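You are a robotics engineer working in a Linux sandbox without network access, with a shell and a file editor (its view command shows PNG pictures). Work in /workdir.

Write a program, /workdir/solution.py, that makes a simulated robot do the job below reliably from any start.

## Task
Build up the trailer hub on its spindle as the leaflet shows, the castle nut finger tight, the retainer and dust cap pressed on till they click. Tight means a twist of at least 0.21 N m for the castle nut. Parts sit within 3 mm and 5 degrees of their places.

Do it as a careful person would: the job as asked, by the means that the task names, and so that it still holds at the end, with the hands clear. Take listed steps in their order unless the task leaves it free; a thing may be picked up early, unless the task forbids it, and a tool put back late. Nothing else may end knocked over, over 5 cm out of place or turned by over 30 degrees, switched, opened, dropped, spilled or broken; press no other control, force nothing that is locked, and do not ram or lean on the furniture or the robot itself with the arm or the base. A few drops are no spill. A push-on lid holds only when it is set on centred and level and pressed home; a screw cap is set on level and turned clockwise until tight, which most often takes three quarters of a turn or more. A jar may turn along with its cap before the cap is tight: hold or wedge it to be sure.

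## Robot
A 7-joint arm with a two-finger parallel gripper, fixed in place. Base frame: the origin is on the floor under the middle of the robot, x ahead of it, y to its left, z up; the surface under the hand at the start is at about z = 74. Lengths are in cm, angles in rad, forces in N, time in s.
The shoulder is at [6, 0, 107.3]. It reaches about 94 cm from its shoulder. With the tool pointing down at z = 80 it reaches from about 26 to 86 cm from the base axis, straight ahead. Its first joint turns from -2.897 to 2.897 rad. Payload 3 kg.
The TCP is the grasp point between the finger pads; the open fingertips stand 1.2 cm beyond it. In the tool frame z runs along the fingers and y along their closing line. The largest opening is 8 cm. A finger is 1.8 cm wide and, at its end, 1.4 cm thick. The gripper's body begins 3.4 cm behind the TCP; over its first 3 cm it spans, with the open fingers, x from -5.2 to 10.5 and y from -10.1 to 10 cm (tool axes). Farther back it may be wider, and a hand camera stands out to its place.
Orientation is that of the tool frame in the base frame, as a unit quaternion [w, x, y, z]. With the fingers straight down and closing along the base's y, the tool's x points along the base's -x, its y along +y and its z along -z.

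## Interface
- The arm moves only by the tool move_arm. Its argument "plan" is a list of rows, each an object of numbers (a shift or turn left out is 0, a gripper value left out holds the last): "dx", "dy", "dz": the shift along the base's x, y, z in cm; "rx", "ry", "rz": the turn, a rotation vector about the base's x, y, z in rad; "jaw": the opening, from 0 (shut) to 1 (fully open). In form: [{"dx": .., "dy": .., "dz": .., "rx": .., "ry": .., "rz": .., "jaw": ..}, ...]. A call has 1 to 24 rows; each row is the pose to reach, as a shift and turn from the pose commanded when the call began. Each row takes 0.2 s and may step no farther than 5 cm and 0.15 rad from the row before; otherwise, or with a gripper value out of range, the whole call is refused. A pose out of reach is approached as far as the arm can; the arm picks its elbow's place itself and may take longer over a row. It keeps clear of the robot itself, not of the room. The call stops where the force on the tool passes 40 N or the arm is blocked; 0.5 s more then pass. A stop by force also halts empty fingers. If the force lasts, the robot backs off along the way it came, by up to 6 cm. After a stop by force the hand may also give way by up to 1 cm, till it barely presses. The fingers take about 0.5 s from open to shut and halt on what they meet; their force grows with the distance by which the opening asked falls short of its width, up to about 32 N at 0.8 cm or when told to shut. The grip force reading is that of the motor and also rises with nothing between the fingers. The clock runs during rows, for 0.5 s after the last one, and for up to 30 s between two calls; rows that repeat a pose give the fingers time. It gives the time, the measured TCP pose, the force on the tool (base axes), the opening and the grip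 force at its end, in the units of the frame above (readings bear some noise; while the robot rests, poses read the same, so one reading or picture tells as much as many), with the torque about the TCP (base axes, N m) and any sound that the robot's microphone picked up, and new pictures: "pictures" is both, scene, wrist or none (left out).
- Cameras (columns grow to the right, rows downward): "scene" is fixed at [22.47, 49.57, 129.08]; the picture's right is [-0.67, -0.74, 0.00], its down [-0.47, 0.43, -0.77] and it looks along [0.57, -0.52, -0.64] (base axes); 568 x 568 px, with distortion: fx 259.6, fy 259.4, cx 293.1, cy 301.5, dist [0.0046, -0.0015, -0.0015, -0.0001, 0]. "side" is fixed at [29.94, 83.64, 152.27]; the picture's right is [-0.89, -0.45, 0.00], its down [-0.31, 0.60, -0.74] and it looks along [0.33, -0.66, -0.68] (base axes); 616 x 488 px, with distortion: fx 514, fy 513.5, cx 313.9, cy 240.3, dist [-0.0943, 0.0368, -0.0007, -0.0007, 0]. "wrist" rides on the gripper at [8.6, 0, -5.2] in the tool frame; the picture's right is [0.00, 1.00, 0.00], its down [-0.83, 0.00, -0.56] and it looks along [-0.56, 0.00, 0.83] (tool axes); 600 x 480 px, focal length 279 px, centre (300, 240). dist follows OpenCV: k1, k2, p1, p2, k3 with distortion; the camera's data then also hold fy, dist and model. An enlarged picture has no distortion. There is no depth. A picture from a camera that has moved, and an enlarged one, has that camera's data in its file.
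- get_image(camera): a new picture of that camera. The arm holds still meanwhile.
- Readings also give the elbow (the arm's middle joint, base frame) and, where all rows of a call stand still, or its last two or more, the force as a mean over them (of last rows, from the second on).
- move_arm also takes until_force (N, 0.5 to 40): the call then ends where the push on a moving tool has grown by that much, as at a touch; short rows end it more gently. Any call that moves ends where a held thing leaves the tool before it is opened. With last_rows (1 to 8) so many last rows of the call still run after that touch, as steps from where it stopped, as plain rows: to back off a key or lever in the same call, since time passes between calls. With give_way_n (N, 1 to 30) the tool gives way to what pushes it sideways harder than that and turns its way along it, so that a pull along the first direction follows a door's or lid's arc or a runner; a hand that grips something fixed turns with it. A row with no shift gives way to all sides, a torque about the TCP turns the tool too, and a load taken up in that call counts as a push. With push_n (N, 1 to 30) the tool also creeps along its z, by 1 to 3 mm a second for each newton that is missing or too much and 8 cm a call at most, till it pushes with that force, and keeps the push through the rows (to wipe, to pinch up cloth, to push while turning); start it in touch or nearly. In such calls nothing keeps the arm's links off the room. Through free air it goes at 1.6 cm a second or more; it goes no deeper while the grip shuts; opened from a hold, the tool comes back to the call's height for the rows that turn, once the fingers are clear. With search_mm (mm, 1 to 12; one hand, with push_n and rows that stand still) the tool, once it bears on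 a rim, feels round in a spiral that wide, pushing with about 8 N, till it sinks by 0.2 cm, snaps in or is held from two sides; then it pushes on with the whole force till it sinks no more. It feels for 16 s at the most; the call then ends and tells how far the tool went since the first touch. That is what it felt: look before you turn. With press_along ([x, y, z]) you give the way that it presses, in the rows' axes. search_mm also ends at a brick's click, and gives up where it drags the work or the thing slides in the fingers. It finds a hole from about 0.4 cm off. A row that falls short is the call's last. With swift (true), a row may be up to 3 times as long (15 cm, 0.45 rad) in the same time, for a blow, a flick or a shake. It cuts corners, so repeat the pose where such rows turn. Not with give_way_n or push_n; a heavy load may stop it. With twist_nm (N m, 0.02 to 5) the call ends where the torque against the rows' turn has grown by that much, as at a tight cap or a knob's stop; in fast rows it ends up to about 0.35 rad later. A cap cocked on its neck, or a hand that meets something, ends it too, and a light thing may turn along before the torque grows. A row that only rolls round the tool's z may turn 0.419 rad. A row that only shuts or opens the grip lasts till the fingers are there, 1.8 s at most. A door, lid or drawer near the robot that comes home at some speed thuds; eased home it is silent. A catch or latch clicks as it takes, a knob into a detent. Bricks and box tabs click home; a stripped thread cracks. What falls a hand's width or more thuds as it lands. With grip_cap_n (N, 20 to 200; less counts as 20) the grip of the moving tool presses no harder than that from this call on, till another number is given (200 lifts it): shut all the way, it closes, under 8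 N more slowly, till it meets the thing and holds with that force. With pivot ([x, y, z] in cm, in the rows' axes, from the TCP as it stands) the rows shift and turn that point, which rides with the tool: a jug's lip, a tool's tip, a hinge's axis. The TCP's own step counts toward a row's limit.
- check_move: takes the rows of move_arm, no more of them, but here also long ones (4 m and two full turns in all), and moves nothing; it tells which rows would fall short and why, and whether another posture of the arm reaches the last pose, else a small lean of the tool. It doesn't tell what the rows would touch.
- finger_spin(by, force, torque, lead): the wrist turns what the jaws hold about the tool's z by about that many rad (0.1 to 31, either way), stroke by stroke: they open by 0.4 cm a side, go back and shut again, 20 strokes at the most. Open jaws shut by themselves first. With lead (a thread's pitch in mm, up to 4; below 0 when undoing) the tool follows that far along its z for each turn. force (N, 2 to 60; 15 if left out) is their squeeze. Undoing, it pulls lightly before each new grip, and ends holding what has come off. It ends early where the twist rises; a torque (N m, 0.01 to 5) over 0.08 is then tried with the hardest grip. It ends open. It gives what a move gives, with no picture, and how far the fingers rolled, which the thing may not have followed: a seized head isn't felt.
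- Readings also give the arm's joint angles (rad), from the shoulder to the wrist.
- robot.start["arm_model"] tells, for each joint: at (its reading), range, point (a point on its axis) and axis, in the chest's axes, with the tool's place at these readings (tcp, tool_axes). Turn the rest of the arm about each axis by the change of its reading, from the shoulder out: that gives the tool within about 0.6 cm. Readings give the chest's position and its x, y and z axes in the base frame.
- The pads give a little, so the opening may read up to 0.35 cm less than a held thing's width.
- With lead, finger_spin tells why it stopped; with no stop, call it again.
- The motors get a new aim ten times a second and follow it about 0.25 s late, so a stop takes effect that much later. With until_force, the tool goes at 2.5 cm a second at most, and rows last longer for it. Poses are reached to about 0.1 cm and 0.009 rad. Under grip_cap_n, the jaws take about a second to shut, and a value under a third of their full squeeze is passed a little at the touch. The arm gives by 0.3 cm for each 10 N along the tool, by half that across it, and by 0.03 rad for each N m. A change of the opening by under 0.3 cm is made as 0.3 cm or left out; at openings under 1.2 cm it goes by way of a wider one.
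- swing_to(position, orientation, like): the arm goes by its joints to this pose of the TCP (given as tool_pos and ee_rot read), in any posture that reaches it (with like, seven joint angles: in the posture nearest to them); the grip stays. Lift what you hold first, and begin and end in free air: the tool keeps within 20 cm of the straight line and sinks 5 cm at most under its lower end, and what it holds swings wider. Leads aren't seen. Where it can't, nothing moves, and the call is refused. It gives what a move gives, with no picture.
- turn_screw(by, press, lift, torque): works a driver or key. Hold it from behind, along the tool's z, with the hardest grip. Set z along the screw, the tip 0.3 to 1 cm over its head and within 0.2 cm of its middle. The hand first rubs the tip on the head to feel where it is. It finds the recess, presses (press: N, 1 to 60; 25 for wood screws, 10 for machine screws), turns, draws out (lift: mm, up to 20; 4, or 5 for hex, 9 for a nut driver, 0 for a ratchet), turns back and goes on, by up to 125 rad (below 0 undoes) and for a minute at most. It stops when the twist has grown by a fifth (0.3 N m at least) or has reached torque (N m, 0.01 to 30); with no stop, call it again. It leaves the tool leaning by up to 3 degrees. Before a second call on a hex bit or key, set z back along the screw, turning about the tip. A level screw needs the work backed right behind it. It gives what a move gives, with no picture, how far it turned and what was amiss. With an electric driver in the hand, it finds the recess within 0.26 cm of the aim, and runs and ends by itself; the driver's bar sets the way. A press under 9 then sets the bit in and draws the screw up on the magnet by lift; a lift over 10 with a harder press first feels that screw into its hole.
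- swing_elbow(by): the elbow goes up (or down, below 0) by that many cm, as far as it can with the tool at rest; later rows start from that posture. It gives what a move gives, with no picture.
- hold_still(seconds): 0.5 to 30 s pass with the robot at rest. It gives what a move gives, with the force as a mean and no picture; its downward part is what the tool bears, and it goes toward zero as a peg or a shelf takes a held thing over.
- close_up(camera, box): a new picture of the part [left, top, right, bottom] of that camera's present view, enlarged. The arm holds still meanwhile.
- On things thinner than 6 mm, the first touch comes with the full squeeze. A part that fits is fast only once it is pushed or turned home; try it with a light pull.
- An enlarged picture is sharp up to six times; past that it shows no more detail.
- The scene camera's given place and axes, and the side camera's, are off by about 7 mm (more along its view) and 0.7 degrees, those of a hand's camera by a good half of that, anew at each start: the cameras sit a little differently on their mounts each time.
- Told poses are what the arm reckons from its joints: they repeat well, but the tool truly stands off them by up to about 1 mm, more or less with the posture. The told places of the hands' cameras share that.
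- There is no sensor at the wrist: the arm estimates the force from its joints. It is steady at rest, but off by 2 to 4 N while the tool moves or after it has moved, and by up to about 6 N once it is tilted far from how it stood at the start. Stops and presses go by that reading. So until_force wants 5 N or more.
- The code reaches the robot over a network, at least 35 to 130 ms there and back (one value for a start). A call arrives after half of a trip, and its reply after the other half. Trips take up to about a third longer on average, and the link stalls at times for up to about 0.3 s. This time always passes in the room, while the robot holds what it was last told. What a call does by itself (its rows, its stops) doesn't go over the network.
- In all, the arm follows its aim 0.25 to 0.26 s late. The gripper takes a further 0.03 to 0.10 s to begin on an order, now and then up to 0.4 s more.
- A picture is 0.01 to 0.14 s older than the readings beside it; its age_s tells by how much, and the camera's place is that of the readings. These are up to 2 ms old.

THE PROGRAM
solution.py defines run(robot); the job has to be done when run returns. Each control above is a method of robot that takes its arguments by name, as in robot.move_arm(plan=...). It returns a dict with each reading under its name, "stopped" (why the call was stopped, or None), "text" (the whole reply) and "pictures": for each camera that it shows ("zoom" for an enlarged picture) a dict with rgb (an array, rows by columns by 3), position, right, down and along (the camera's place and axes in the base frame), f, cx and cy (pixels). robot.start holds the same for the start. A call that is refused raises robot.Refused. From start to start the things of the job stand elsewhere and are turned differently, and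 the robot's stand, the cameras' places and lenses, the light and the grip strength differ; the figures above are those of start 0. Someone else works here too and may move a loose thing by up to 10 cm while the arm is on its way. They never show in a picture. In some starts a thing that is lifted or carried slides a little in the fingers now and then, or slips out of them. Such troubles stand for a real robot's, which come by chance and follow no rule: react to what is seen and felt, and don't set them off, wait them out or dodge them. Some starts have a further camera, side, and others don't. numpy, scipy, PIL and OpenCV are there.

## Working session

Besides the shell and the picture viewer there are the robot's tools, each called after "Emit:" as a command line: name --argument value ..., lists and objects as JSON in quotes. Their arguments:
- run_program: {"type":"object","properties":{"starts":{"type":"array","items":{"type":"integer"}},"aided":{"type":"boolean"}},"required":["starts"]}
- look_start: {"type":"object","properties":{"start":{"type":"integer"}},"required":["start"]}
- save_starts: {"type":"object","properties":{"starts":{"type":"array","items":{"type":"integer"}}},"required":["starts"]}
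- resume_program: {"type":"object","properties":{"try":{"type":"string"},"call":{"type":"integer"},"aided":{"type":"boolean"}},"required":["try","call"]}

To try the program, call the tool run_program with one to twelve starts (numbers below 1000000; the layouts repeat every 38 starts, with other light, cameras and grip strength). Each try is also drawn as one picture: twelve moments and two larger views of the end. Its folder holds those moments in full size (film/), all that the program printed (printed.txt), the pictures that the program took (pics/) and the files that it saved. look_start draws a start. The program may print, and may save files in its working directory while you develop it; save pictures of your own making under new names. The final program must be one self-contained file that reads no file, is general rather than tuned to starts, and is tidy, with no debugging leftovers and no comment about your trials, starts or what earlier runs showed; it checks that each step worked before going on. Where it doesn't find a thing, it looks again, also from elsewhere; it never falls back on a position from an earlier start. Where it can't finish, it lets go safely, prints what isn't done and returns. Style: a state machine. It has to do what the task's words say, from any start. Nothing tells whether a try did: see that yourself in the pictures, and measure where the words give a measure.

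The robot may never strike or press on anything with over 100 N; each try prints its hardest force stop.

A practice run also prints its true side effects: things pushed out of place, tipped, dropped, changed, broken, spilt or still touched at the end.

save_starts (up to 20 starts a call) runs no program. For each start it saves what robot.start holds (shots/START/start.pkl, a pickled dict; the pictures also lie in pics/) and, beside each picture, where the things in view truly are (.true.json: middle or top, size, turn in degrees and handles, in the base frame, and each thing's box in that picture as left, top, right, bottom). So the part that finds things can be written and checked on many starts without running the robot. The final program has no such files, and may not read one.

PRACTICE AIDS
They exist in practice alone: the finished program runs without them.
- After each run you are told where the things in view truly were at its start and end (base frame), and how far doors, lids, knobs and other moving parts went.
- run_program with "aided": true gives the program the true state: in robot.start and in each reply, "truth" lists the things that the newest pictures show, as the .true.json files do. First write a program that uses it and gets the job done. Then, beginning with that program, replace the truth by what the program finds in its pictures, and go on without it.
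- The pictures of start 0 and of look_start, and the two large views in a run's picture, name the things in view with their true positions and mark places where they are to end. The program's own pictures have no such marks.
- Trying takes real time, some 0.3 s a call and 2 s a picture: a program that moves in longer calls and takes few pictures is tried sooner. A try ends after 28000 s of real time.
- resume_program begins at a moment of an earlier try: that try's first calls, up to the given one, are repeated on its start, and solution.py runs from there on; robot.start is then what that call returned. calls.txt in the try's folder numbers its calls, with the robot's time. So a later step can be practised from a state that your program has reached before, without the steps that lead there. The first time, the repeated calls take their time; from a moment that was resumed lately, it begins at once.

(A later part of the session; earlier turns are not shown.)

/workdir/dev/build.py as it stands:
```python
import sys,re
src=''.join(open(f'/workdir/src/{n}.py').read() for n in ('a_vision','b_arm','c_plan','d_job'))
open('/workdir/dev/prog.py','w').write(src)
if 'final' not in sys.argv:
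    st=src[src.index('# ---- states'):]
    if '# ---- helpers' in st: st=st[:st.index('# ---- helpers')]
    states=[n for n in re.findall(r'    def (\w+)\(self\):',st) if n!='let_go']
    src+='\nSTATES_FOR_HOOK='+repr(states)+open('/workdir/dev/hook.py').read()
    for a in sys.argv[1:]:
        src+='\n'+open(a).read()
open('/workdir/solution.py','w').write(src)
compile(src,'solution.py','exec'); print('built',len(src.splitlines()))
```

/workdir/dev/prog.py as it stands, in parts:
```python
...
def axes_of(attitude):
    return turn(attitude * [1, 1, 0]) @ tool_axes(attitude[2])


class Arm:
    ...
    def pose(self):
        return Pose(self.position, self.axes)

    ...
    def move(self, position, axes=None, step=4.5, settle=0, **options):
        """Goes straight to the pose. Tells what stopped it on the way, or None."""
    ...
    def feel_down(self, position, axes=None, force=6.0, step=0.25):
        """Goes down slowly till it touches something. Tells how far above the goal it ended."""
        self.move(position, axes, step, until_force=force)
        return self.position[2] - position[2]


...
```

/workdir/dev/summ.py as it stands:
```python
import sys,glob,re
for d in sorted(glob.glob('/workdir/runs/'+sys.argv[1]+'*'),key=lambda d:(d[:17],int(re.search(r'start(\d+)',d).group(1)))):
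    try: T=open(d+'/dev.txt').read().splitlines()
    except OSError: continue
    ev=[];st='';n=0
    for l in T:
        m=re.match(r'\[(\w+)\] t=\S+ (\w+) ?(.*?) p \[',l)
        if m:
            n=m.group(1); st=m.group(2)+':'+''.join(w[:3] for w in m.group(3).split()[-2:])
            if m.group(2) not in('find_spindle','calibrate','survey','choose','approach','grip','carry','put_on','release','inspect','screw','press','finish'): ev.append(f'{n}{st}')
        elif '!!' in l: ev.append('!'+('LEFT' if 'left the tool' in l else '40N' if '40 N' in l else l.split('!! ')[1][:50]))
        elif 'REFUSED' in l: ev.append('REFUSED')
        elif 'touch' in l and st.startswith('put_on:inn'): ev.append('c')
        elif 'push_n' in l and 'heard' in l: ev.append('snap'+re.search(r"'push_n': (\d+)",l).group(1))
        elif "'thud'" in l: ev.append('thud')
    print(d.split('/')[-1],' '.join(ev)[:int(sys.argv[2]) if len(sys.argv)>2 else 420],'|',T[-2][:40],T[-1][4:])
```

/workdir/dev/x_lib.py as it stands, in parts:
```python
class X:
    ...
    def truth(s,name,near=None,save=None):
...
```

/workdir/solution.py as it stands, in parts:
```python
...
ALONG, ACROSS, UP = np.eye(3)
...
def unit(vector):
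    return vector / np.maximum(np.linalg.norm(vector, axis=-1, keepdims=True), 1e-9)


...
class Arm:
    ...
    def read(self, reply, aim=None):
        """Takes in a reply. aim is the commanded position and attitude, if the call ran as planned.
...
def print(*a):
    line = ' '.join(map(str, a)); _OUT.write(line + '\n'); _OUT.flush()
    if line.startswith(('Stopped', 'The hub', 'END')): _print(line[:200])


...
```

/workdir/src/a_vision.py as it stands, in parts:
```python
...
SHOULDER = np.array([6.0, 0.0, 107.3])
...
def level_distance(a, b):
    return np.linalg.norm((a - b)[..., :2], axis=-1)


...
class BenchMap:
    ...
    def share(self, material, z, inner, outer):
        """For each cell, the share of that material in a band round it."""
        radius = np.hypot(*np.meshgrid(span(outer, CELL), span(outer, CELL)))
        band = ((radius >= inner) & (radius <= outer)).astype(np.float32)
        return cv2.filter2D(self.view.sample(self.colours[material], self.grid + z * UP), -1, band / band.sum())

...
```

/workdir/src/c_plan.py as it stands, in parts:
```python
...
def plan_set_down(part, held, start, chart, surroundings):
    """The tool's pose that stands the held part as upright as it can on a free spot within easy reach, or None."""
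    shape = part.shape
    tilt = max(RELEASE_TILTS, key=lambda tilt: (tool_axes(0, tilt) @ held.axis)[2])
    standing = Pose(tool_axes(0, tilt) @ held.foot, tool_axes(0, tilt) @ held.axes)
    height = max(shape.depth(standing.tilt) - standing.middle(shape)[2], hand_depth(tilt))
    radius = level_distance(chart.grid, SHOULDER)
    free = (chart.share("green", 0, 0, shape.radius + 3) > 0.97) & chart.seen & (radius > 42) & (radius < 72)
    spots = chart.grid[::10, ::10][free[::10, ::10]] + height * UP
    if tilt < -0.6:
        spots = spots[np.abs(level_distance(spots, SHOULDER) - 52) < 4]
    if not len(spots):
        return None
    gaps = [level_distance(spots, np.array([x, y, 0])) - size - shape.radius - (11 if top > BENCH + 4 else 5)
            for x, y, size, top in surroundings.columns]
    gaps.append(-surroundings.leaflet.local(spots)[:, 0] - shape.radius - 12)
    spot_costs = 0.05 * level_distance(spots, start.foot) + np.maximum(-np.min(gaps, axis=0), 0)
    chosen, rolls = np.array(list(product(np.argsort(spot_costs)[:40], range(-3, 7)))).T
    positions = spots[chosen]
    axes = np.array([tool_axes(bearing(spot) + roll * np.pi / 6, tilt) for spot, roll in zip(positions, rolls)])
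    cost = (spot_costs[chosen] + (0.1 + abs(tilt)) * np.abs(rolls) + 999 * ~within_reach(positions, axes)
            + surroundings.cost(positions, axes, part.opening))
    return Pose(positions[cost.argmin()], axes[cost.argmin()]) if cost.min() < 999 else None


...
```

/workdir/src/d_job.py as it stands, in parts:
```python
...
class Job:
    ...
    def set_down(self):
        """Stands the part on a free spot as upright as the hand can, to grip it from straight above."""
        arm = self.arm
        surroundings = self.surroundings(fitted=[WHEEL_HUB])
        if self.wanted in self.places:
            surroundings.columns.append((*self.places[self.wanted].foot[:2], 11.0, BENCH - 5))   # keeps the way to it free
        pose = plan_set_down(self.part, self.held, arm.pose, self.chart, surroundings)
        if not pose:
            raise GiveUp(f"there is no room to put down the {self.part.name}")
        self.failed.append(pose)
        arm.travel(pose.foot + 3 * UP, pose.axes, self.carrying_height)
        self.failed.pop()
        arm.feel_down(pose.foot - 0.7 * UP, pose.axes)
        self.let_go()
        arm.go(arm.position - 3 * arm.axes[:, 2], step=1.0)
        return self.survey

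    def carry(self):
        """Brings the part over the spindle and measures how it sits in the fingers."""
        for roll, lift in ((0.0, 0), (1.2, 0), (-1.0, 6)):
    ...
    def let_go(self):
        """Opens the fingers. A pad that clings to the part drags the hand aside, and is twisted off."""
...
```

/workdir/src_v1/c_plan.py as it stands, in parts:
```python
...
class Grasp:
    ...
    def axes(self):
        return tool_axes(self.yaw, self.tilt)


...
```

```bash
cd /workdir && python dev/summ.py 052 900; grep -n "" runs/052_start43/dev.txt | sed -n 20,140p | cut -c1-190
```

```text
052_start40 c 85set_down:casnut 106set_down:whehub !LEFT 151recover:outbea !LEFT 210recover:casnut snap30 snap20 | The hub is built up. t 550.9 calls 289 pictures 74 cpu 49
052_start43 60set_down:whehub 81set_down:innbea !LEFT 104recover:innbea 129set_down:innbea !LEFT 130recover:innbea 146set_down:innbea 168set_down:innbea 200set_down:innbea 223set_down:innbea 246set_down:innbea 269set_down:innbea 292set_down:innbea thud !LEFT 294recover:innbea 311set_down:innbea 335set_down:innbea 357set_down:innbea 380set_down:innbea 403set_down:innbea !LEFT 406recover:innbea !GiveUp the inner bearing couldn't be fitted | Stopped: the inner bearing couldn't be f t 991.1 calls 414 pictures 111 cpu 381
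052_start47 !Interrupted the part isn't there 57recover:innbea c snap30 !LEFT 218recover:duscap snap30 | The hub is built up. t 490.9 calls 248 pictures 66 cpu 40
20:    fit[17] NARROW_END_UP [74.22 48.47 74.06] tilt 0.0 m 0.85 err [-0.08 -0.23  0.11] true tilt 0
21:    leaflet [22.45  0.    0.  ]
22:[27] t=32.4 choose grease seal p [ 38.93  19.91 110.  ] op 8.0
23:[27] t=32.4 approach grease seal p [ 38.93  19.91 110.  ] op 8.0
24:    fit[18] SEAL [57.4  42.86 74.  ] tilt 0.0 m 0.90 err [-0.1  -0.14  0.05] true tilt 0
25:    grasp roll -0.52 tilt -0.00 shift [0.  0.  0.9] cost 0.2 direct True
26:[31] t=43.8 grip grease seal p [57.42 42.77 82.43] op 6.61
27:    fit[19] SEAL [57.39 42.86 73.97] tilt 0.0 m 0.93 err [-0.11 -0.14  0.02] true tilt 0
28:[37] t=52.2 carry grease seal p [57.45 42.81 77.4 ] op 3.54 held [0.06 0.   1.41] [ 0.  0. -1.]
29:    fit[20] SEAL [62.71 19.82 90.71] tilt 0.6 m 0.94 err [-0.28 -0.18  0.06] true tilt 0
30:[40] t=56.1 put_on grease seal p [62.93 19.89 92.15] op 3.54 held [0.23 0.   1.44] [-0.01 -0.   -1.  ]
31:[43] t=64.1 release grease seal p [63.15 19.97 84.13] op 4.35 held [0.23 0.   1.44] [-0.01 -0.   -1.  ]
32:[45] t=66.1 inspect grease seal p [63.15 19.97 84.13] op 6.84
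33:    fit[21] SEAL [62.87 19.89 77.88] tilt 0.3 m 0.88 err [-0.13 -0.11  0.13] true tilt 0
34:[48] t=68.5 survey grease seal p [62.93 19.93 94.13] op 6.84
35:[50] t=71.2 choose grease seal p [ 38.95  19.93 109.97] op 6.84
36:[50] t=71.2 approach wheel hub p [ 38.95  19.93 109.97] op 6.84
37:    fit[23] HUB [72.69 35.51 74.  ] tilt 0.0 m 0.90 err [-0.01 -0.09  0.  ] true tilt 0
38:    grasp roll 0.78 tilt -0.00 shift [0.  0.  2.3] cost 0.2 direct True
39:[54] t=76.8 grip wheel hub p [72.71 35.41 87.32] op 7.74
40:    fit[24] HUB [72.69 35.49 74.  ] tilt 0.0 m 0.93 err [-0.01 -0.11 -0.  ] true tilt 0
41:[60] t=87.5 set_down wheel hub p [72.73 35.44 82.21] op 5.71 held [ 0.01 -0.01  6.31] [ 0.  0. -1.]
42:      64 move_arm {'until_force': 6.0} p [50.89, 42.4, 80.35] F [-0.9, -1.9, -4.9] op 5.71 {"row 15: touch; the commanded pose now lies on the row's line, as far
43:[67] t=99.3 survey wheel hub p [50.82 42.33 83.34] op 8.0
44:    fit[26] HUB [50.92 42.35 73.97] tilt 0.0 m 0.89 err [ 0.02 -0.15 -0.03] true tilt 0
45:[71] t=103.1 choose wheel hub p [ 38.95  20.   110.01] op 8.0
46:[71] t=103.1 approach inner bearing p [ 38.95  20.   110.01] op 8.0
47:    fit[27] NARROW_END_UP [74.28 48.59 73.97] tilt 0.0 m 0.98 err [-0.02 -0.11  0.02] true tilt 0
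48:    grasp roll -0.00 tilt 0.33 shift [0.18 0.13 0.48] cost 3.4 direct False
49:[75] t=111.4 grip inner bearing p [74.37 48.63 82.24] op 6.41
50:    fit[28] NARROW_END_UP [74.26 48.59 73.92] tilt 0.0 m 0.93 err [-0.04 -0.11 -0.03] true tilt 0
51:      79 move_arm {'until_force': 6.0} p [74.41, 48.75, 75.42] F [0.0, -1.6, 0.4] op 6.41 {"row 7: touch; the commanded pose now lies on the row's line, as far 
52:[81] t=120.9 set_down inner bearing p [74.46 48.61 77.32] op 4.29 held [0.68 0.   1.35] [-0.32 -0.   -0.95]
53:      85 move_arm {'until_force': 6.0} p [33.44, 50.02, 75.51] F [0.8, -0.9, 0.7] op 4.23 {"row 15: touch; the commanded pose now lies on the row's line, as far
54:[88] t=134.0 survey inner bearing p [33.   49.08 78.3 ] op 6.73
55:    fit[30] NARROW_END_UP [33.41 49.78 74.06] tilt 0.0 m 0.89 err [ 0.01 -0.32  0.11] true tilt 0
56:[92] t=138.6 choose inner bearing p [ 38.94  19.92 110.01] op 6.73
57:[92] t=138.6 approach inner bearing p [ 38.94  19.92 110.01] op 6.73
58:    fit[31] NARROW_END_UP [33.34 49.91 73.99] tilt 0.0 m 0.92 err [-0.06 -0.19  0.04] true tilt 0
59:    grasp roll -0.00 tilt -0.00 shift [0.   0.   0.25] cost 0.0 direct True
60:[96] t=144.8 grip inner bearing p [33.4  49.83 82.09] op 6.44
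61:    fit[32] NARROW_END_UP [33.35 49.9  73.98] tilt 0.0 m 0.97 err [-0.05 -0.2   0.03] true tilt 0
62:[102] t=153.6 carry inner bearing p [33.3  49.97 77.15] op 4.29 held [0.04 0.   1.24] [-0. -0. -1.]
63:      104 move_arm {} p [62.99, 19.78, 92.1] F [-0.1, -1.0, 0.1] op 0.0 {'row 11: the held thing left the tool'}
64:   !! Interrupted stopped in row 11: the held thing left the tool; the commanded pose is now the measured one
65:[104] t=157.7 recover inner bearing p [62.99 19.78 92.1 ] op 0.0 held [0.04 0.   1.24] [-0. -0. -1.]
66:[106] t=159.7 inspect inner bearing p [62.99 19.77 93.07] op 6.67
67:    fit[33] NARROW_END_UP [62.84 19.82 78.37] tilt 1.1 m 0.46 err [15.63 15.42  4.32] true tilt 180
68:    fit[34] NARROW_END_UP [62.33 19.67 79.76] tilt 19.5 m 0.48 err [14.92 15.13  5.67] true tilt 180
69:    fit[35] NARROW_END_UP [63.06 19.82 78.53] tilt 0.6 m 0.41 err [15.85 15.42  4.48] true tilt 180
70:    fit[36] NARROW_END_UP [63.01 19.28 79.76] tilt 24.7 m 0.50 err [15.93 14.59  5.65] true tilt 180
71:    fit[37] NARROW_END_UP [62.86 19.98 78.39] tilt 1.2 m 0.35 err [15.65 15.6   4.34] true tilt 180
72:    fit[38] NARROW_END_UP [62.54 20.44 79.81] tilt 24.6 m 0.48 err [15.25 16.34  5.69] true tilt 180
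73:[115] t=196.1 survey inner bearing p [62.92 19.9  94.15] op 6.67
74:    fit[40] NARROW_END_UP [59.76 56.1  74.02] tilt 0.0 m 0.11 err [-0.14 -0.3  -1.23] true tilt 105
75:    fit[41] NARROW_END_UP [59.8  56.06 73.97] tilt 0.0 m 0.12 err [-0.1  -0.34 -1.28] true tilt 105
76:    fallen[41] NARROW_END_UP [59.98 55.51 76.16] tilt 104.9 m 0.88 err [-0.12 -0.19 -0.04] true tilt 105
77:[119] t=213.1 choose inner bearing p [ 38.95  19.9  109.98] op 6.67
78:[119] t=213.1 approach inner bearing p [ 38.95  19.9  109.98] op 6.67
79:    fit[42] NARROW_END_UP [59.93 56.19 73.94] tilt 0.0 m 0.17 err [ 0.03 -0.21 -1.31] true tilt 105
80:    fallen[42] NARROW_END_UP [60.06 55.6  76.18] tilt 104.7 m 0.93 err [-0.04 -0.1  -0.01] true tilt 105
81:    grasp roll 1.03 tilt -0.00 shift [0. 0. 0.] cost 16.3 direct False
82:[123] t=225.8 grip inner bearing p [59.79 56.18 82.96] op 6.38
83:    fit[43] NARROW_END_UP [60.07 55.58 76.13] tilt 104.4 m 1.00 err [-0.03 -0.12 -0.06] true tilt 105
84:[129] t=240.7 set_down inner bearing p [59.83 56.28 77.82] op 4.32 held [ 0.72 -0.01 -0.23] [-0.97  0.01  0.25]
85:      130 move_arm {} p [59.86, 56.26, 87.4] F [0.0, -1.9, -0.1] op 0.0 {'row 4: the held thing left the tool'}
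86:   !! Interrupted stopped in row 4: the held thing left the tool; the commanded pose is now the measured one
87:[130] t=242.2 recover inner bearing p [59.86 56.26 87.4 ] op 0.0 held [ 0.72 -0.01 -0.23] [-0.97  0.01  0.25]
88:[132] t=244.3 survey inner bearing p [59.9  56.23 93.07] op 6.7
89:    fit[45] NARROW_END_UP [60.55 60.73 73.97] tilt 0.0 m 0.40 err [-0.05 -0.27 -0.08] true tilt 180
90:    fit[46] NARROW_END_UP [60.54 60.73 73.98] tilt 0.0 m 0.38 err [-0.06 -0.27 -0.07] true tilt 180
91:    fallen[46] NARROW_END_UP [60.52 60.7  75.49] tilt 180.0 m 0.90 err [-0.08 -0.3  -0.06] true tilt 180
92:[136] t=248.1 choose inner bearing p [ 38.89  19.95 109.99] op 6.7
93:[136] t=248.1 approach inner bearing p [ 38.89  19.95 109.99] op 6.7
94:    fit[47] NARROW_END_UP [60.56 60.85 73.94] tilt 0.0 m 0.48 err [-0.04 -0.15 -0.11] true tilt 180
95:    fallen[47] NARROW_END_UP [60.56 60.85 75.44] tilt 180.0 m 0.97 err [-0.04 -0.15 -0.11] true tilt 180
96:    grasp roll -0.26 tilt 0.42 shift [0.   0.   0.51] cost 24.4 direct False
97:[140] t=264.4 grip inner bearing p [60.51 60.7  82.25] op 6.41
98:    fit[48] NARROW_END_UP [60.54 60.89 75.43] tilt 180.0 m 0.99 err [-0.06 -0.11 -0.12] true tilt 180
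99:      144 move_arm {'until_force': 6.0} p [60.56, 60.9, 75.45] F [0.5, -1.9, 0.2] op 6.41 {"row 7: touch; the commanded pose now lies on the row's line, as far 
100:[146] t=282.9 set_down inner bearing p [60.55 60.9  77.44] op 4.29 held [ 0.03 -0.    0.01] [0.41 0.   0.91]
101:      150 move_arm {'until_force': 6.0} p [30.63, 49.94, 76.2] F [-0.5, -0.2, -0.1] op 4.29 {"row 15: touch; the commanded pose now lies on the row's line, as far
102:[153] t=296.4 survey inner bearing p [31.78 52.15 77.8 ] op 6.7
103:    fit[50] NARROW_END_UP [28.83 46.8  74.04] tilt 0.0 m 0.43 err [ 0.03 -0.2  -0.01] true tilt 180
104:    fit[51] NARROW_END_UP [28.83 46.72 74.15] tilt 0.0 m 0.41 err [ 0.03 -0.28  0.1 ] true tilt 180
105:    fallen[51] NARROW_END_UP [28.83 46.83 75.5 ] tilt 180.0 m 0.89 err [ 0.03 -0.17 -0.05] true tilt 180
106:[158] t=302.3 choose inner bearing p [ 38.88  19.94 110.02] op 6.7
107:[158] t=302.3 approach inner bearing p [ 38.88  19.94 110.02] op 6.7
108:    fit[52] NARROW_END_UP [28.8  46.92 73.94] tilt 0.0 m 0.44 err [ 0.   -0.08 -0.11] true tilt 180
109:    fallen[52] NARROW_END_UP [28.8  46.89 75.46] tilt 180.0 m 0.95 err [ 0.   -0.11 -0.09] true tilt 180
110:    grasp roll 0.52 tilt 0.42 shift [0.   0.   0.51] cost 24.5 direct False
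111:[162] t=318.7 grip inner bearing p [28.87 46.8  82.32] op 6.38
112:    fit[53] NARROW_END_UP [28.82 46.88 75.45] tilt 180.0 m 1.00 err [ 0.02 -0.12 -0.1 ] true tilt 180
113:      166 move_arm {'until_force': 6.0} p [28.91, 46.81, 75.48] F [1.0, -1.3, 2.4] op 6.38 {"row 7: touch; the commanded pose now lies on the row's line, as far 
114:[168] t=336.0 set_down inner bearing p [28.76 46.93 77.44] op 4.29 held [0.03 0.   0.02] [ 0.41 -0.    0.91]
115:      172 move_arm {'until_force': 6.0} p [33.49, 42.3, 76.49] F [-0.7, -0.7, 1.7] op 4.29 {"row 13: touch; the commanded pose now lies on the row's line, as far
116:[175] t=348.9 survey inner bearing p [33.57 44.8  78.09] op 6.67
117:    fit[55] NARROW_END_UP [32.77 39.51 73.85] tilt 0.0 m 0.42 err [-0.03 -0.09 -0.2 ] true tilt 180
118:    fit[56] NARROW_END_UP [32.76 39.45 73.95] tilt 0.0 m 0.41 err [-0.04 -0.15 -0.1 ] true tilt 180
119:    fallen[56] NARROW_END_UP [32.75 39.4  75.55] tilt 179.7 m 0.92 err [-0.05 -0.2   0.  ] true tilt 180
120:[181] t=357.4 choose inner bearing p [ 38.89  19.95 109.96] op 6.67
121:[181] t=357.4 approach inner bearing p [ 38.89  19.95 109.96] op 6.67
122:    fit[57] NARROW_END_UP [31.6  37.93 74.03] tilt 0.0 m 0.02 err [ 1.3   3.83 -0.02] true tilt 180
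123:    fallen[57] NARROW_END_UP [30.36 36.76 76.16] tilt 104.6 m 0.10 err [0.56 2.14 1.17] true tilt 180
124:    grasp roll 0.00 tilt 0.42 shift [0.  0.  0.5] cost 24.3 direct False
125:[185] t=375.3 survey inner bearing p [32.8  39.42 82.33] op 6.38
126:    fit[59] NARROW_END_UP [30.32 34.01 73.97] tilt 0.0 m 0.40 err [ 0.02 -0.09 -0.08] true tilt 180
127:    fit[60] NARROW_END_UP [30.32 34.   73.98] tilt 0.0 m 0.43 err [ 0.02 -0.1  -0.07] true tilt 180
128:    fallen[60] NARROW_END_UP [30.32 33.96 75.58] tilt 179.3 m 0.89 err [ 0.02 -0.14  0.03] true tilt 180
129:[190] t=386.1 choose inner bearing p [ 38.9   19.95 109.98] op 6.38
130:[190] t=386.1 approach inner bearing p [ 38.9   19.95 109.98] op 6.38
131:    fit[61] NARROW_END_UP [30.27 34.04 73.95] tilt 0.0 m 0.49 err [-0.03 -0.06 -0.1 ] true tilt 180
132:    fallen[61] NARROW_END_UP [30.27 34.02 75.47] tilt 180.0 m 0.96 err [-0.03 -0.08 -0.08] true tilt 180
133:    grasp roll 0.78 tilt 0.42 shift [0.   0.   0.49] cost 24.4 direct False
134:[194] t=404.3 grip inner bearing p [30.27 33.97 82.26] op 6.38
135:    fit[62] NARROW_END_UP [30.29 34.   75.45] tilt 180.0 m 0.99 err [-0.01 -0.1  -0.1 ] true tilt 180
136:      198 move_arm {'until_force': 6.0} p [30.33, 34.04, 75.47] F [1.5, -0.2, 1.6] op 6.38 {"row 7: touch; the commanded pose now lies on the row's line, as far 
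137:[200] t=424.4 set_down inner bearing p [30.29 34.02 77.48] op 4.29 held [0.05 0.   0.01] [ 0.41 -0.    0.91]
138:      204 move_arm {'until_force': 6.0} p [30.88, 42.39, 76.29] F [-0.9, 0.2, 1.8] op 4.29 {"row 14: touch; the commanded pose now lies on the row's line, as far
139:[207] t=437.8 survey inner bearing p [32.1  44.56 77.88] op 6.67
140:    fit[64] NARROW_END_UP [28.37 39.07 73.97] tilt 0.0 m 0.38 err [-0.03 -0.13 -0.08] true tilt 180
```

View /workdir/runs/052_start43/film.png

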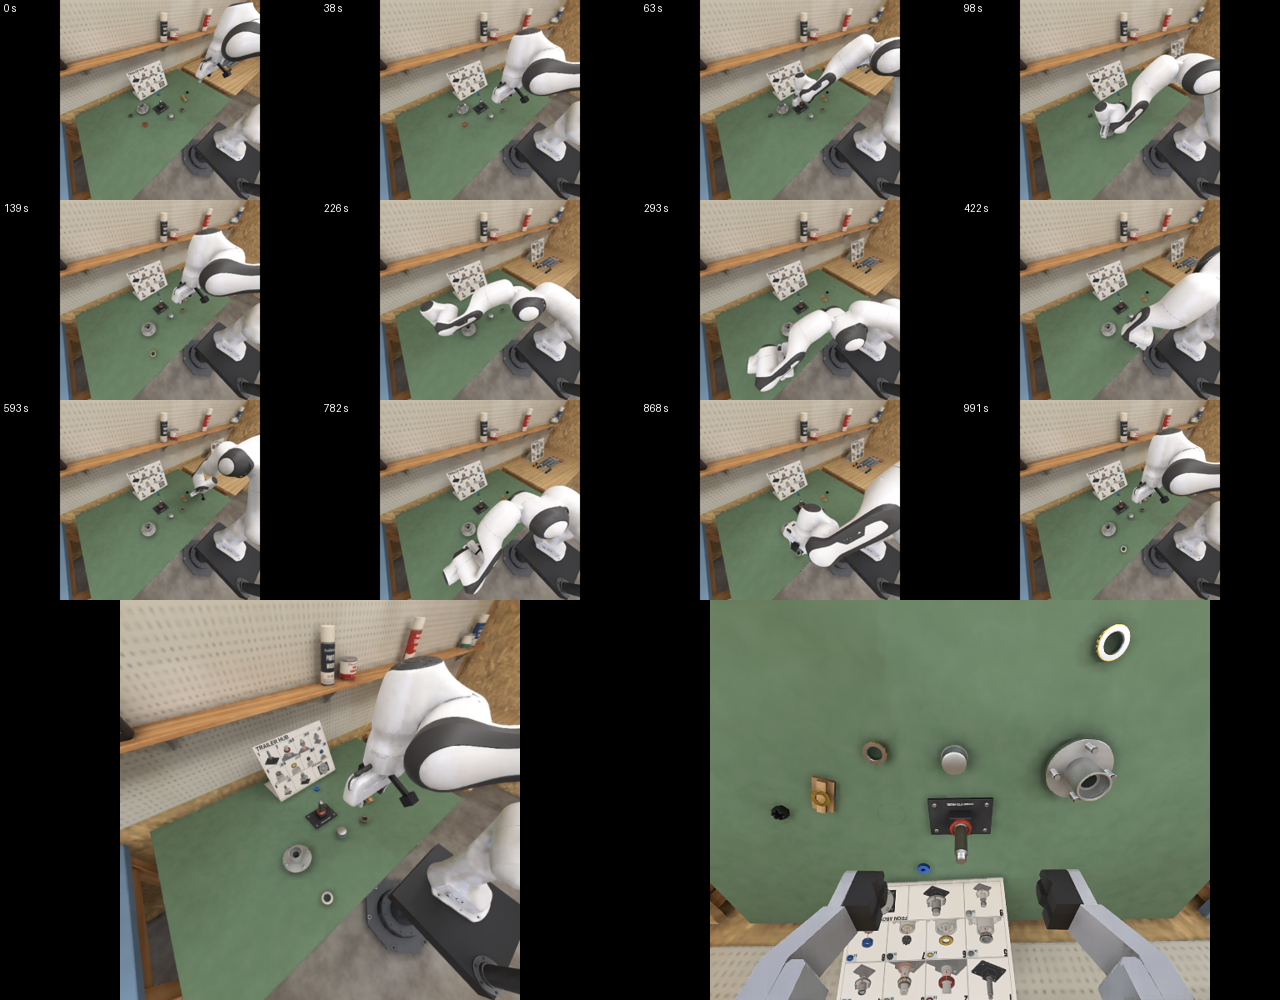

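```bash
cd /workdir && grep -n "" runs/052_start43/dev.txt | sed -n 140,300p | grep -v "fit\[" | grep -v "choose\|approach\|survey" | cut -c1-170
```

```text
142:    fallen[65] NARROW_END_UP [28.37 39.05 75.51] tilt 180.0 m 0.89 err [-0.03 -0.15 -0.04] true tilt 180
146:    fallen[66] NARROW_END_UP [28.36 39.09 75.47] tilt 180.0 m 0.94 err [-0.04 -0.11 -0.08] true tilt 180
147:    grasp roll 0.78 tilt 0.42 shift [0.   0.   0.51] cost 24.6 direct False
148:[217] t=467.5 grip inner bearing p [28.3  39.04 82.22] op 6.38
150:      221 move_arm {'until_force': 6.0} p [28.32, 39.04, 75.46] F [1.1, -1.8, 1.1] op 6.38 {"row 6: touch; the commanded pose now lies on the row's line, as far 
151:[223] t=486.1 set_down inner bearing p [28.36 39.1  77.48] op 4.32 held [ 0.02 -0.    0.06] [0.41 0.   0.91]
152:      227 move_arm {'until_force': 6.0} p [30.85, 47.31, 76.3] F [-1.3, -0.7, 0.6] op 4.32 {"row 14: touch; the commanded pose now lies on the row's line, as far
156:    fallen[70] NARROW_END_UP [29.08 44.17 75.51] tilt 180.0 m 0.89 err [-0.02 -0.23 -0.04] true tilt 180
160:    fallen[71] NARROW_END_UP [29.05 44.26 75.46] tilt 179.7 m 0.96 err [-0.05 -0.13 -0.09] true tilt 180
161:    grasp roll 0.52 tilt 0.42 shift [0.   0.   0.51] cost 24.5 direct False
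162:[240] t=520.8 grip inner bearing p [29.04 44.18 82.3 ] op 6.41
164:      244 move_arm {'until_force': 6.0} p [29.08, 44.26, 75.47] F [1.1, -0.4, 0.9] op 6.41 {"row 6: touch; the commanded pose now lies on the row's line, as far 
165:[246] t=540.0 set_down inner bearing p [29.06 44.25 77.51] op 4.26 held [0.03 0.   0.04] [ 0.4  -0.    0.92]
166:      251 move_arm {'until_force': 6.0} p [53.28, -24.95, 76.25] F [1.8, -0.8, 1.7] op 4.26 {"row 14: touch; the commanded pose now lies on the row's line, as far
170:    fallen[75] NARROW_END_UP [ 51.83 -22.03  75.64] tilt 179.7 m 0.96 err [-0.16 -0.03  0.09] true tilt 180
174:    fallen[76] NARROW_END_UP [ 51.88 -22.03  75.44] tilt 179.9 m 0.95 err [-0.12 -0.03 -0.11] true tilt 180
175:    grasp roll 0.26 tilt 0.42 shift [0.  0.  0.5] cost 24.5 direct False
176:[263] t=575.0 grip inner bearing p [ 51.85 -22.05  82.37] op 6.38
178:      267 move_arm {'until_force': 6.0} p [51.84, -22.07, 75.46] F [0.7, -1.6, 2.1] op 6.38 {"row 6: touch; the commanded pose now lies on the row's line, as far 
179:[269] t=592.7 set_down inner bearing p [ 51.88 -22.02  77.43] op 4.29 held [-0.01  0.    0.02] [ 0.41 -0.    0.91]
180:      273 move_arm {'until_force': 6.0} p [30.72, 42.35, 76.3] F [-0.9, -0.1, 2.9] op 4.29 {"row 14: touch; the commanded pose now lies on the row's line, as far
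184:    fallen[80] NARROW_END_UP [29.43 39.37 75.5 ] tilt 180.0 m 0.88 err [ 0.03 -0.13 -0.05] true tilt 180
188:    fallen[81] NARROW_END_UP [29.42 39.42 75.48] tilt 180.0 m 0.96 err [ 0.02 -0.08 -0.07] true tilt 180
189:    grasp roll 0.79 tilt 0.42 shift [0.   0.   0.51] cost 24.6 direct False
190:[286] t=636.5 grip inner bearing p [29.41 39.36 82.3 ] op 6.41
192:      290 move_arm {'until_force': 6.0} p [29.42, 39.42, 75.48] F [3.0, -1.2, 2.3] op 6.41 {"row 7: touch; the commanded pose now lies on the row's line, as far 
193:[292] t=654.7 set_down inner bearing p [29.43 39.45 77.44] op 4.29 held [0.02 0.   0.04] [ 0.41 -0.    0.91]
194:      294 move_arm {} p [31.07, 47.32, 92.09] F [0.6, -2.0, 0.5] op 0.0 {'row 15: the held thing left the tool', 'heard': 'thud'}
195:   !! Interrupted stopped in row 15: the held thing left the tool; the commanded pose is now the measured one
196:[294] t=660.4 recover inner bearing p [31.07 47.32 92.09] op 0.0 held [0.02 0.   0.04] [ 0.41 -0.    0.91]
200:    fallen[85] NARROW_END_UP [30.92 44.19 75.54] tilt 179.7 m 0.89 
204:    fallen[86] NARROW_END_UP [30.87 44.29 75.44] tilt 179.7 m 0.95 
205:    grasp roll 0.79 tilt 0.42 shift [0.  0.  0.5] cost 24.5 direct False
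206:[305] t=688.5 grip inner bearing p [30.9  44.19 82.24] op 6.38
208:      309 move_arm {'until_force': 6.0} p [30.93, 44.28, 75.46] F [0.5, -1.5, 2.8] op 6.35 {"row 7: touch; the commanded pose now lies on the row's line, as far 
209:[311] t=708.8 set_down inner bearing p [30.91 44.28 77.46] op 4.32 held [-0.02 -0.    0.02] [0.4  0.   0.91]
210:      316 move_arm {'until_force': 6.0} p [53.07, -25.18, 76.31] F [2.0, -0.7, 0.8] op 4.32 {"row 14: touch; the commanded pose now lies on the row's line, as far
214:    fallen[90] NARROW_END_UP [ 51.39 -21.68  75.59] tilt 179.7 m 0.97 err [-0.1   0.02  0.04] true tilt 180
218:    fallen[91] NARROW_END_UP [ 51.41 -21.7   75.46] tilt 180.0 m 0.96 err [-0.09  0.   -0.09] true tilt 180
219:    grasp roll 0.26 tilt 0.42 shift [0.  0.  0.5] cost 24.5 direct False
220:[329] t=743.7 grip inner bearing p [ 51.42 -21.64  82.34] op 6.41
222:      333 move_arm {'until_force': 6.0} p [51.45, -21.73, 75.49] F [1.2, -2.0, -0.5] op 6.41 {"row 6: touch; the commanded pose now lies on the row's line, as far 
223:[335] t=768.0 set_down inner bearing p [ 51.4  -21.68  77.45] op 4.26 held [ 0.05 -0.    0.06] [0.41 0.   0.91]
224:      339 move_arm {'until_force': 6.0} p [30.77, 42.65, 76.23] F [0.6, -2.0, 0.2] op 4.26 {"row 14: touch; the commanded pose now lies on the row's line, as far
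228:    fallen[95] NARROW_END_UP [30.94 38.79 75.51] tilt 180.0 m 0.90 err [ 0.04 -0.21 -0.04] true tilt 180
232:    fallen[96] NARROW_END_UP [30.9  38.84 75.47] tilt 180.0 m 0.97 err [-0.   -0.16 -0.08] true tilt 180
233:    grasp roll 0.79 tilt 0.42 shift [0.   0.   0.51] cost 24.6 direct False
234:[351] t=806.8 grip inner bearing p [30.91 38.74 82.24] op 6.38
236:      355 move_arm {'until_force': 6.0} p [30.9, 38.78, 75.45] F [2.7, -2.7, 1.8] op 6.38 {"row 7: touch; the commanded pose now lies on the row's line, as far 
237:[357] t=828.2 set_down inner bearing p [30.87 38.82 77.48] op 4.29 held [-0.02 -0.    0.01] [0.4  0.   0.91]
238:      361 move_arm {'until_force': 6.0} p [31.11, 50.05, 76.32] F [2.1, -2.4, 0.6] op 4.29 {"row 14: touch; the commanded pose now lies on the row's line, as far
242:    fallen[100] NARROW_END_UP [31.34 46.51 75.5 ] tilt 180.0 m 0.91 
246:    fallen[101] NARROW_END_UP [31.29 46.59 75.46] tilt 180.0 m 0.96 
247:    grasp roll 0.79 tilt 0.42 shift [0.   0.   0.51] cost 24.6 direct False
248:[374] t=869.3 grip inner bearing p [31.33 46.48 82.25] op 6.41
250:      378 move_arm {'until_force': 6.0} p [31.27, 46.61, 75.47] F [1.5, -0.3, 1.2] op 6.41 {"row 7: touch; the commanded pose now lies on the row's line, as far 
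251:[380] t=896.6 set_down inner bearing p [31.29 46.56 77.46] op 4.29 held [ 0.01 -0.    0.07] [0.4  0.   0.91]
252:      384 move_arm {'until_force': 6.0} p [33.36, 39.91, 76.29] F [-0.5, -1.7, 0.5] op 4.32 {"row 15: touch; the commanded pose now lies on the row's line, as far
256:    fallen[105] NARROW_END_UP [33.52 36.27 75.52] tilt 180.0 m 0.93 
260:    fallen[106] NARROW_END_UP [33.44 36.32 75.43] tilt 180.0 m 0.97 
261:    grasp roll -0.79 tilt 0.42 shift [0.   0.   0.51] cost 24.6 direct False
262:[397] t=938.2 grip inner bearing p [33.49 36.27 82.25] op 6.41
264:      401 move_arm {'until_force': 6.0} p [33.43, 36.26, 75.45] F [0.8, -2.0, 0.6] op 6.41 {'row 6: the force on the tool passed its limit at 40 N (the readings 
265:[403] t=961.9 set_down inner bearing p [33.44 36.27 77.39] op 4.32 held [-0.03 -0.    0.06] [0.41 0.   0.91]
266:      406 move_arm {} p [30.78, 44.9, 79.31] F [0.9, -1.4, 0.8] op 0.0 {'row 5: the held thing left the tool'}
267:   !! Interrupted stopped in row 5: the held thing left the tool; the commanded pose is now the measured one
268:[406] t=970.0 recover inner bearing p [30.78 44.9  79.31] op 0.0 held [-0.03 -0.    0.06] [0.41 0.   0.91]
272:    fallen[110] NARROW_END_UP [30.94 41.98 75.5 ] tilt 180.0 m 0.92 
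275:   !! GiveUp the inner bearing couldn't be fitted
276:    grasp roll -0.41 tilt 0.42 shift [0.   0.   0.51] cost 24.6 direct False
277:Stopped: the inner bearing couldn't be fitted. Not fitted: inner bearing, wheel hub, outer bearing, spindle washer, castle nut, nut retainer, dust cap.
278:END t 991.1 calls 414 pictures 111 cpu 381
```

```bash
cd /workdir && cat dev/x_lib.py; cat dev/x_cling.py | head -40; sed -n 144,154p runs/052_start43/calls.txt | cut -c1-200; ls dev
```

```text
class X:
    def __init__(s,robot):
        s.r=robot; s.arm=Arm(robot); s.n=0
    def truth(s,name,near=None,save=None):
        rep=s.r.get_image(camera='wrist')
        if save: cv2.imwrite(save+'.png',rep['pictures']['wrist']['rgb'][::-1,::-1,::-1])
        ts=[t for t in rep['truth'] if name in t['name'] and 'rest' not in t['name']]
        if not ts: return None
        near=s.arm.position if near is None else near
        t=min(ts,key=lambda t:level_distance(np.array(t['centre']),near))
        return np.array(t['centre']),t['tilt'],t['yaw']

def run(robot):
    x=X(robot); a=x.arm
    def say(tag,r): print(tag,r['tool_pos'],'F',r['force'],'T',r['wrist_torque'],'op',r['opening'],r.get('heard') or '',(r['stopped'] or '')[:30],*(x.truth(NAME) or [None]))
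    def rows(v=np.zeros(3),r=np.zeros(3),n=4): return [dict(zip(('dx','dy','dz','rx','ry','rz'),map(float,np.r_[v,r]*k/n))) for k in range(1,n+1)]
    def mv(tag,v=np.zeros(3),r=np.zeros(3),n=4,**k): say(tag,robot.move_arm(plan=rows(v,r,n),**k))
    def jaw(o): say('jaw',robot.move_arm(plan=[{'jaw':o/8}]))
    ax=a.axes
    script(robot,say,mv,jaw,ax)
144 280.2 s move_arm
145 281.7 s move_arm
146 282.9 s move_arm
147 284.6 s move_arm
148 288.1 s move_arm
149 289.7 s move_arm
150 293.2 s move_arm
151 294.2 s move_arm
152 295.2 s move_arm
153 296.4 s move_arm
154 298.1 s move_arm
base.py
build.py
cal0.npy
fit1.py
fit2.py
geo.py
hook.py
lab.py
layouts.pkl
mont.py
o_flip.py
o_lenient.py
o_noise.py
o_t.py
prog.py
show.py
summ.py
t.py
t_bias.py
t_drift.py
t_plan.py
t_rings.py
t_sets.py
t_spot.py
t_stat.py
t_stud.py
t_weak.py
x_cling.py
x_lib.py
```

```bash
cd /workdir && cat > dev/x_roll.py <<'EOF'

def run(robot):
    x=X(robot); a=x.arm
    def say(tag,r): a.read(r); print(tag,r['tool_pos'],'F',r['force'],'T',r['wrist_torque'],'op',r['opening'],r.get('heard') or '',(r['stopped'] or '')[:30],*(x.truth('bearing') or [None]))
    def rows(v=np.zeros(3),r=np.zeros(3),n=4): return [dict(zip(('dx','dy','dz','rx','ry','rz'),map(float,np.r_[v,r]*k/n))) for k in range(1,n+1)]
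    def mv(tag,v=np.zeros(3),r=np.zeros(3),n=4,**k): say(tag,robot.move_arm(plan=rows(v,r,n),**k))
    def jaw(o): say('jaw',robot.move_arm(plan=[{'jaw':o/8}]))
    ax=a.axes
    d=unit(ax[:,2]*[1,1,0])
    side=np.cross(UP,d)
    mv('still')
    mv('push',push_n=10,press_along=[0,0,-1],n=6)
    for k in range(4):
        mv('drag',-0.5*d,0.05*side,push_n=10,press_along=[0,0,-1])
    jaw(6.7)
    mv('back',-3*a.axes[:,2])
EOF
python dev/build.py final && cat dev/x_lib.py dev/x_roll.py >> solution.py
```

```text
built 1435
```

Emit:
resume_program --try "052_start43" --call 150 --aided true

```text
start 43: the program ran to its end; ended at 306 s after 16 calls; force stops 0; side effects: none; picture: runs/053_start43/film.png
truly, at the start (base frame, cm): grease seal middle [57.5, 43.0, 74.4], turned -35.0 degrees; taper bearing middle [74.3, 48.7, 74.7], turned 77.0 degrees; wheel hub middle [72.7, 35.6, 78.0], turned 163.0 degrees; taper bearing middle [47.2, 4.4, 74.8], turned 101.0 degrees; spindle washer middle [56.7, -8.6, 75.7], turned 71.0 degrees; castle nut middle [60.9, -19.3, 74.9], turned 131.0 degrees; nut retainer middle [80.3, 10.0, 74.5], turned 47.0 degrees; dust cap middle [48.6, 19.0, 75.6], turned -47.0 degrees; washer rest middle [56.7, -8.6, 74.8], turned -19.0 degrees
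truly, at the end (base frame, cm): 
still [30.62, 49.92, 76.24] F [-0.7, -0.4, -0.2] T [0.02, -0.06, -0.15] op 4.29   [30.3 49.3 76.1] 98 153.0
push [30.64, 49.99, 76.17] F [-2.9, -1.3, 8.6] T [0.01, -0.03, -0.18] op 4.29   [30.3 49.4 76.1] 98 152.0
drag [30.84, 50.37, 76.12] F [-2.6, -2.9, 8.1] T [-0.14, -0.06, -0.19] op 4.26   [30.5 49.8 76.1] 95 152.0
drag [31.11, 50.82, 76.1] F [-2.2, -3.9, 10.5] T [-0.06, -0.1, -0.21] op 4.26   [30.7 50.2 76.2] 89 153.0
drag [31.31, 51.28, 76.08] F [-0.4, -3.8, 10.5] T [0.11, 0.0, -0.34] op 4.26   [30.9 50.6 76.2] 87 153.0
drag [31.54, 51.73, 76.04] F [-0.5, -2.8, 11.6] T [-0.11, -0.11, -0.21] op 4.26   [31.2 51.1 76.2] 84 153.0
jaw [31.55, 51.69, 76.03] F [0.5, 0.2, 1.5] T [-0.01, -0.1, -0.15] op 6.67   None
back [32.4, 53.67, 77.76] F [1.2, -0.6, -0.5] T [-0.06, 0.06, -0.4] op 6.67   None
```

```bash
cd /workdir && sed -i "s/push_n=10/push_n=18/g; s/-0.5\*d,0.05\*side/-0.5*d,0.03*side/" dev/x_roll.py && python dev/build.py final && cat dev/x_lib.py dev/x_roll.py >> solution.py
```

```text
built 1435
```

Emit:
resume_program --try "052_start43" --call 150 --aided true

```text
start 43: the program ran to its end; ended at 306 s after 16 calls; force stops 0; side effects: none; picture: runs/054_start43/film.png
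truly, at the start (base frame, cm): grease seal middle [57.5, 43.0, 74.4], turned -35.0 degrees; taper bearing middle [74.3, 48.7, 74.7], turned 77.0 degrees; wheel hub middle [72.7, 35.6, 78.0], turned 163.0 degrees; taper bearing middle [47.2, 4.4, 74.8], turned 101.0 degrees; spindle washer middle [56.7, -8.6, 75.7], turned 71.0 degrees; castle nut middle [60.9, -19.3, 74.9], turned 131.0 degrees; nut retainer middle [80.3, 10.0, 74.5], turned 47.0 degrees; dust cap middle [48.6, 19.0, 75.6], turned -47.0 degrees; washer rest middle [56.7, -8.6, 74.8], turned -19.0 degrees
truly, at the end (base frame, cm): grease seal middle [63.0, 20.0, 78.2], turned -64.0 degrees; taper bearing middle [31.8, 52.4, 74.7], turned 164.0 degrees; wheel hub middle [50.9, 42.5, 78.0], turned 133.0 degrees; taper bearing middle [47.2, 4.4, 74.8], turned 101.0 degrees; spindle washer middle [56.7, -8.6, 75.7], turned 71.0 degrees; castle nut middle [60.9, -19.3, 74.9], turned 131.0 degrees; nut retainer middle [80.3, 10.0, 74.5], turned 47.0 degrees; dust cap middle [48.6, 19.0, 75.6], turned -47.0 degrees
still [30.62, 49.92, 76.24] F [-0.7, -0.4, -0.2] T [0.02, -0.06, -0.15] op 4.29   [30.3 49.3 76.1] 98 153.0
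push [30.59, 50.1, 76.06] F [-3.5, -0.3, 16.0] T [0.09, -0.07, -0.21] op 4.26   [30.2 49.5 76.1] 96 152.0
drag [30.74, 50.46, 75.98] F [-3.2, -2.9, 14.8] T [-0.1, -0.02, -0.26] op 4.26   [30.4 49.8 76.2] 87 154.0
drag [31.0, 50.99, 75.8] F [-1.9, 0.0, 14.0] T [-0.07, -0.07, -0.26] op 4.26   [30.6 50.3 76.3] 72 157.0
drag [31.27, 51.45, 75.52] F [-0.4, -1.0, 13.9] T [0.0, 0.11, -0.34] op 4.29   [30.9 50.9 76.2] 58 159.0
drag [31.5, 51.75, 75.46] F [-1.8, -6.3, 19.2] T [-0.1, 0.14, -0.2] op 4.29   [31.1 51.2 76.2] 56 159.0
jaw [31.49, 51.74, 75.47] F [1.0, -0.1, 1.3] T [0.02, -0.03, -0.2] op 6.67   [31.8 52.4 74.7] 0 164.0
back [32.53, 53.91, 76.7] F [0.8, -0.7, -0.2] T [0.02, 0.09, -0.37] op 6.67   [31.8 52.4 74.7] 0 164.0
```

```bash
cd /workdir && python - <<'EOF'
import re
p='src/d_job.py'; s=open(p).read()
s=s.replace('''        arm.feel_down(pose.foot - 0.7 * UP, pose.axes)
        self.let_go()
''','''        arm.feel_down(pose.foot - 0.7 * UP, pose.axes)
        axis = arm.axes @ self.held.axis
        if axis[2] < 0.3:                # still on its edge: dragged over its rim, it swings on in the fingers
            arm.move(arm.position - 1.8 * unit(axis * [1, 1, 0]), axes_of(arm.aim[3:] * [0.8, 0.8, 1]), step=0.1,
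                     push_n=18, press_along=[0, 0, -1])
        self.let_go()
''')
open(p,'w').write(s)
p='src/c_plan.py'; s=open(p).read()
old=s[s.index('    radius = level_distance(chart.grid, SHOULDER)\n'):s.index('    if not len(spots):')]
new='''    grid, radius = chart.grid[::10, ::10], level_distance(chart.grid[::10, ::10], SHOULDER)
    near, far = (48, 56) if tilt < -0.6 else (42, 72)
    green, green_around = (chart.share("green", 0, 0, shape.radius + margin)[::10, ::10] for margin in (3, 10))
    free = (green > 0.97) & chart.seen[::10, ::10] & (radius > near) & (radius < far)
    spots = grid[free] + height * UP
'''
s=s.replace(old,new)
s=s.replace("spot_costs = 0.05 * level_distance(spots, start.foot) + np.maximum(-np.min(gaps, axis=0), 0)",
"spot_costs = (0.05 * level_distance(spots, start.foot) + np.maximum(-np.min(gaps, axis=0), 0)\n                  + 15 * (1 - green_around[free]))")
open(p,'w').write(s)
EOF
sed -n '/^def plan_set_down/,/^def plan_tipping/p' src/c_plan.py; cat dev/o_flip.py | head -40; python dev/build.py
```

```text
def plan_set_down(part, held, start, chart, surroundings):
    """The tool's pose that stands the held part as upright as it can on a free spot within easy reach, or None."""
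    shape = part.shape
    tilt = max(RELEASE_TILTS, key=lambda tilt: (tool_axes(0, tilt) @ held.axis)[2])
    standing = Pose(tool_axes(0, tilt) @ held.foot, tool_axes(0, tilt) @ held.axes)
    height = max(shape.depth(standing.tilt) - standing.middle(shape)[2], hand_depth(tilt))
    grid, radius = chart.grid[::10, ::10], level_distance(chart.grid[::10, ::10], SHOULDER)
    near, far = (48, 56) if tilt < -0.6 else (42, 72)
    green, green_around = (chart.share("green", 0, 0, shape.radius + margin)[::10, ::10] for margin in (3, 10))
    free = (green > 0.97) & chart.seen[::10, ::10] & (radius > near) & (radius < far)
    spots = grid[free] + height * UP
    if not len(spots):
        return None
    gaps = [level_distance(spots, np.array([x, y, 0])) - size - shape.radius - (11 if top > BENCH + 4 else 5)
            for x, y, size, top in surroundings.columns]
    gaps.append(-surroundings.leaflet.local(spots)[:, 0] - shape.radius - 12)
    spot_costs = (0.05 * level_distance(spots, start.foot) + np.maximum(-np.min(gaps, axis=0), 0)
                  + 15 * (1 - green_around[free]))
    chosen, rolls = np.array(list(product(np.argsort(spot_costs)[:40], range(-3, 7)))).T
    positions = spots[chosen]
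    axes = np.array([tool_axes(bearing(spot) + roll * np.pi / 6, tilt) for spot, roll in zip(positions, rolls)])
    cost = (spot_costs[chosen] + (0.1 + abs(tilt)) * np.abs(rolls) + 999 * ~within_reach(positions, axes)
            + surroundings.cost(positions, axes, part.opening))
    return Pose(positions[cost.argmin()], axes[cost.argmin()]) if cost.min() < 999 else None


def plan_tipping(hub, surroundings):
def run(robot):
    spy=_Spy(robot); job=Job(spy); a=job.arm
    job.find_spindle(); job.calibrate(); job.survey()
    def truth(name,near):
        rep=robot.get_image(camera='side')
        if not any(name in t['name'] for t in rep['truth']): rep=robot.get_image(camera='wrist')
        if not any(name in t['name'] for t in rep['truth']): rep=robot.get_image(camera='scene')
        ts=[t for t in rep['truth'] if name in t['name'] and 'rest' not in t['name']]
        if not ts: return None,None,None
        t=min(ts,key=lambda t:level_distance(np.array(t['centre']),near)); return np.array(t['centre']),t['tilt'],t['yaw']
    S=np.array([58,-8,BENCH]); Y=bearing(S)
    def pics(part,c,tag):
        _LAST['state']=tag+' '+part.name
        for dz,back,dy in ((36,10,0),(8,0,0),(8,0,1.3),(8,0,-1.3),(8,0,2.6),(3.5,0,0)):
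            a.travel(at_height(c-back*heading(Y),BENCH+dz),tool_axes(Y+dy),BENCH+8 if dz>5 else 0)
            job.eye.close(part.shape,Pose(c-part.shape.height/2*UP),1.5); _LOG[-1]['mount']=job.eye.mount.copy(); _LOG[-1]['Y']=Y
    try:
      for n,(k,name) in enumerate(PICK):
        part=PARTS[k]; job.part=part; job.approach(); st=job.grip(); g=job.grasp
        dy=wrap(g.yaw-bearing(a.position)); 
        a.travel(at_height(S,BENCH+5),tool_axes(Y,g.tilt),CLEAR_HEIGHT); a.feel_down(at_height(S,BENCH+1),force=5); a.jaws(min(8,part.width+2.3)); a.rise(BENCH+8)
        out=[]
        for stroke in range(4):
            c,tilt,yaw=truth(name,S); out.append(f'{tilt}@{(c-S).round(1)}')
            kind=round(tilt/90)
            if kind and (k,kind) not in DONE: DONE.add((k,kind)); pics(part,c,f'rest{kind}')
            side=45<tilt<135; t0=0.5 if not side else 0.25
            shift=0 if side else ((0.9-0.25)*np.cos(t0)-1.2*np.sin(t0))
            goal=c+shift*heading(Y); goal[2]=max(c[2],BENCH+1.2*np.cos(t0)+0.9*np.sin(t0)-0.2)
            a.jaws(min(8,part.width+2.3)); a.travel(goal+3*UP,tool_axes(Y,t0),BENCH+8); a.feel_down(goal,force=5); z0=a.position[2]-BENCH; a.jaws(part.width-part.squash if part.squash else 0); op=a.opening
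            a.go(a.position+4*UP,step=1); a.go(at_height(S,BENCH+6),tool_axes(Y,-1.0),settle=1)
            mid=truth(name,S)
            a.feel_down(at_height(S,BENCH+1.5),force=5); z1=a.position[2]-BENCH; low=truth(name,S)
            a.jaws(min(8,part.width+2.3)); a.go(a.position-4*a.axes[:,2],step=1); a.go(at_height(a.position,BENCH+9),tool_axes(Y))
            out.append(f'(z{z0:.1f} op{op} held {mid[1]} z{z1:.1f} {low[1]} c{(low[0][2] if low[1] else 0)-BENCH:.1f})')
        c,tilt,yaw=truth(name,S); out.append(f'{tilt}@{(c-S).round(1)}'); _print(part.name,' '.join(out))
        a.travel(at_height(c,BENCH+4),tool_axes(Y),BENCH+8); a.feel_down(at_height(c,BENCH+1.3),force=5); a.jaws(0)
        a.travel(np.array([42+8*n,-30,BENCH+1.8]),tool_axes(Y),BENCH+8); a.jaws(8); a.rise(CLEAR_HEIGHT); job.todo.remove(part); job.held=None
    finally: _pk.dump(_LOG,open('log.pkl','wb'))
DONE=set()
built 1562
```

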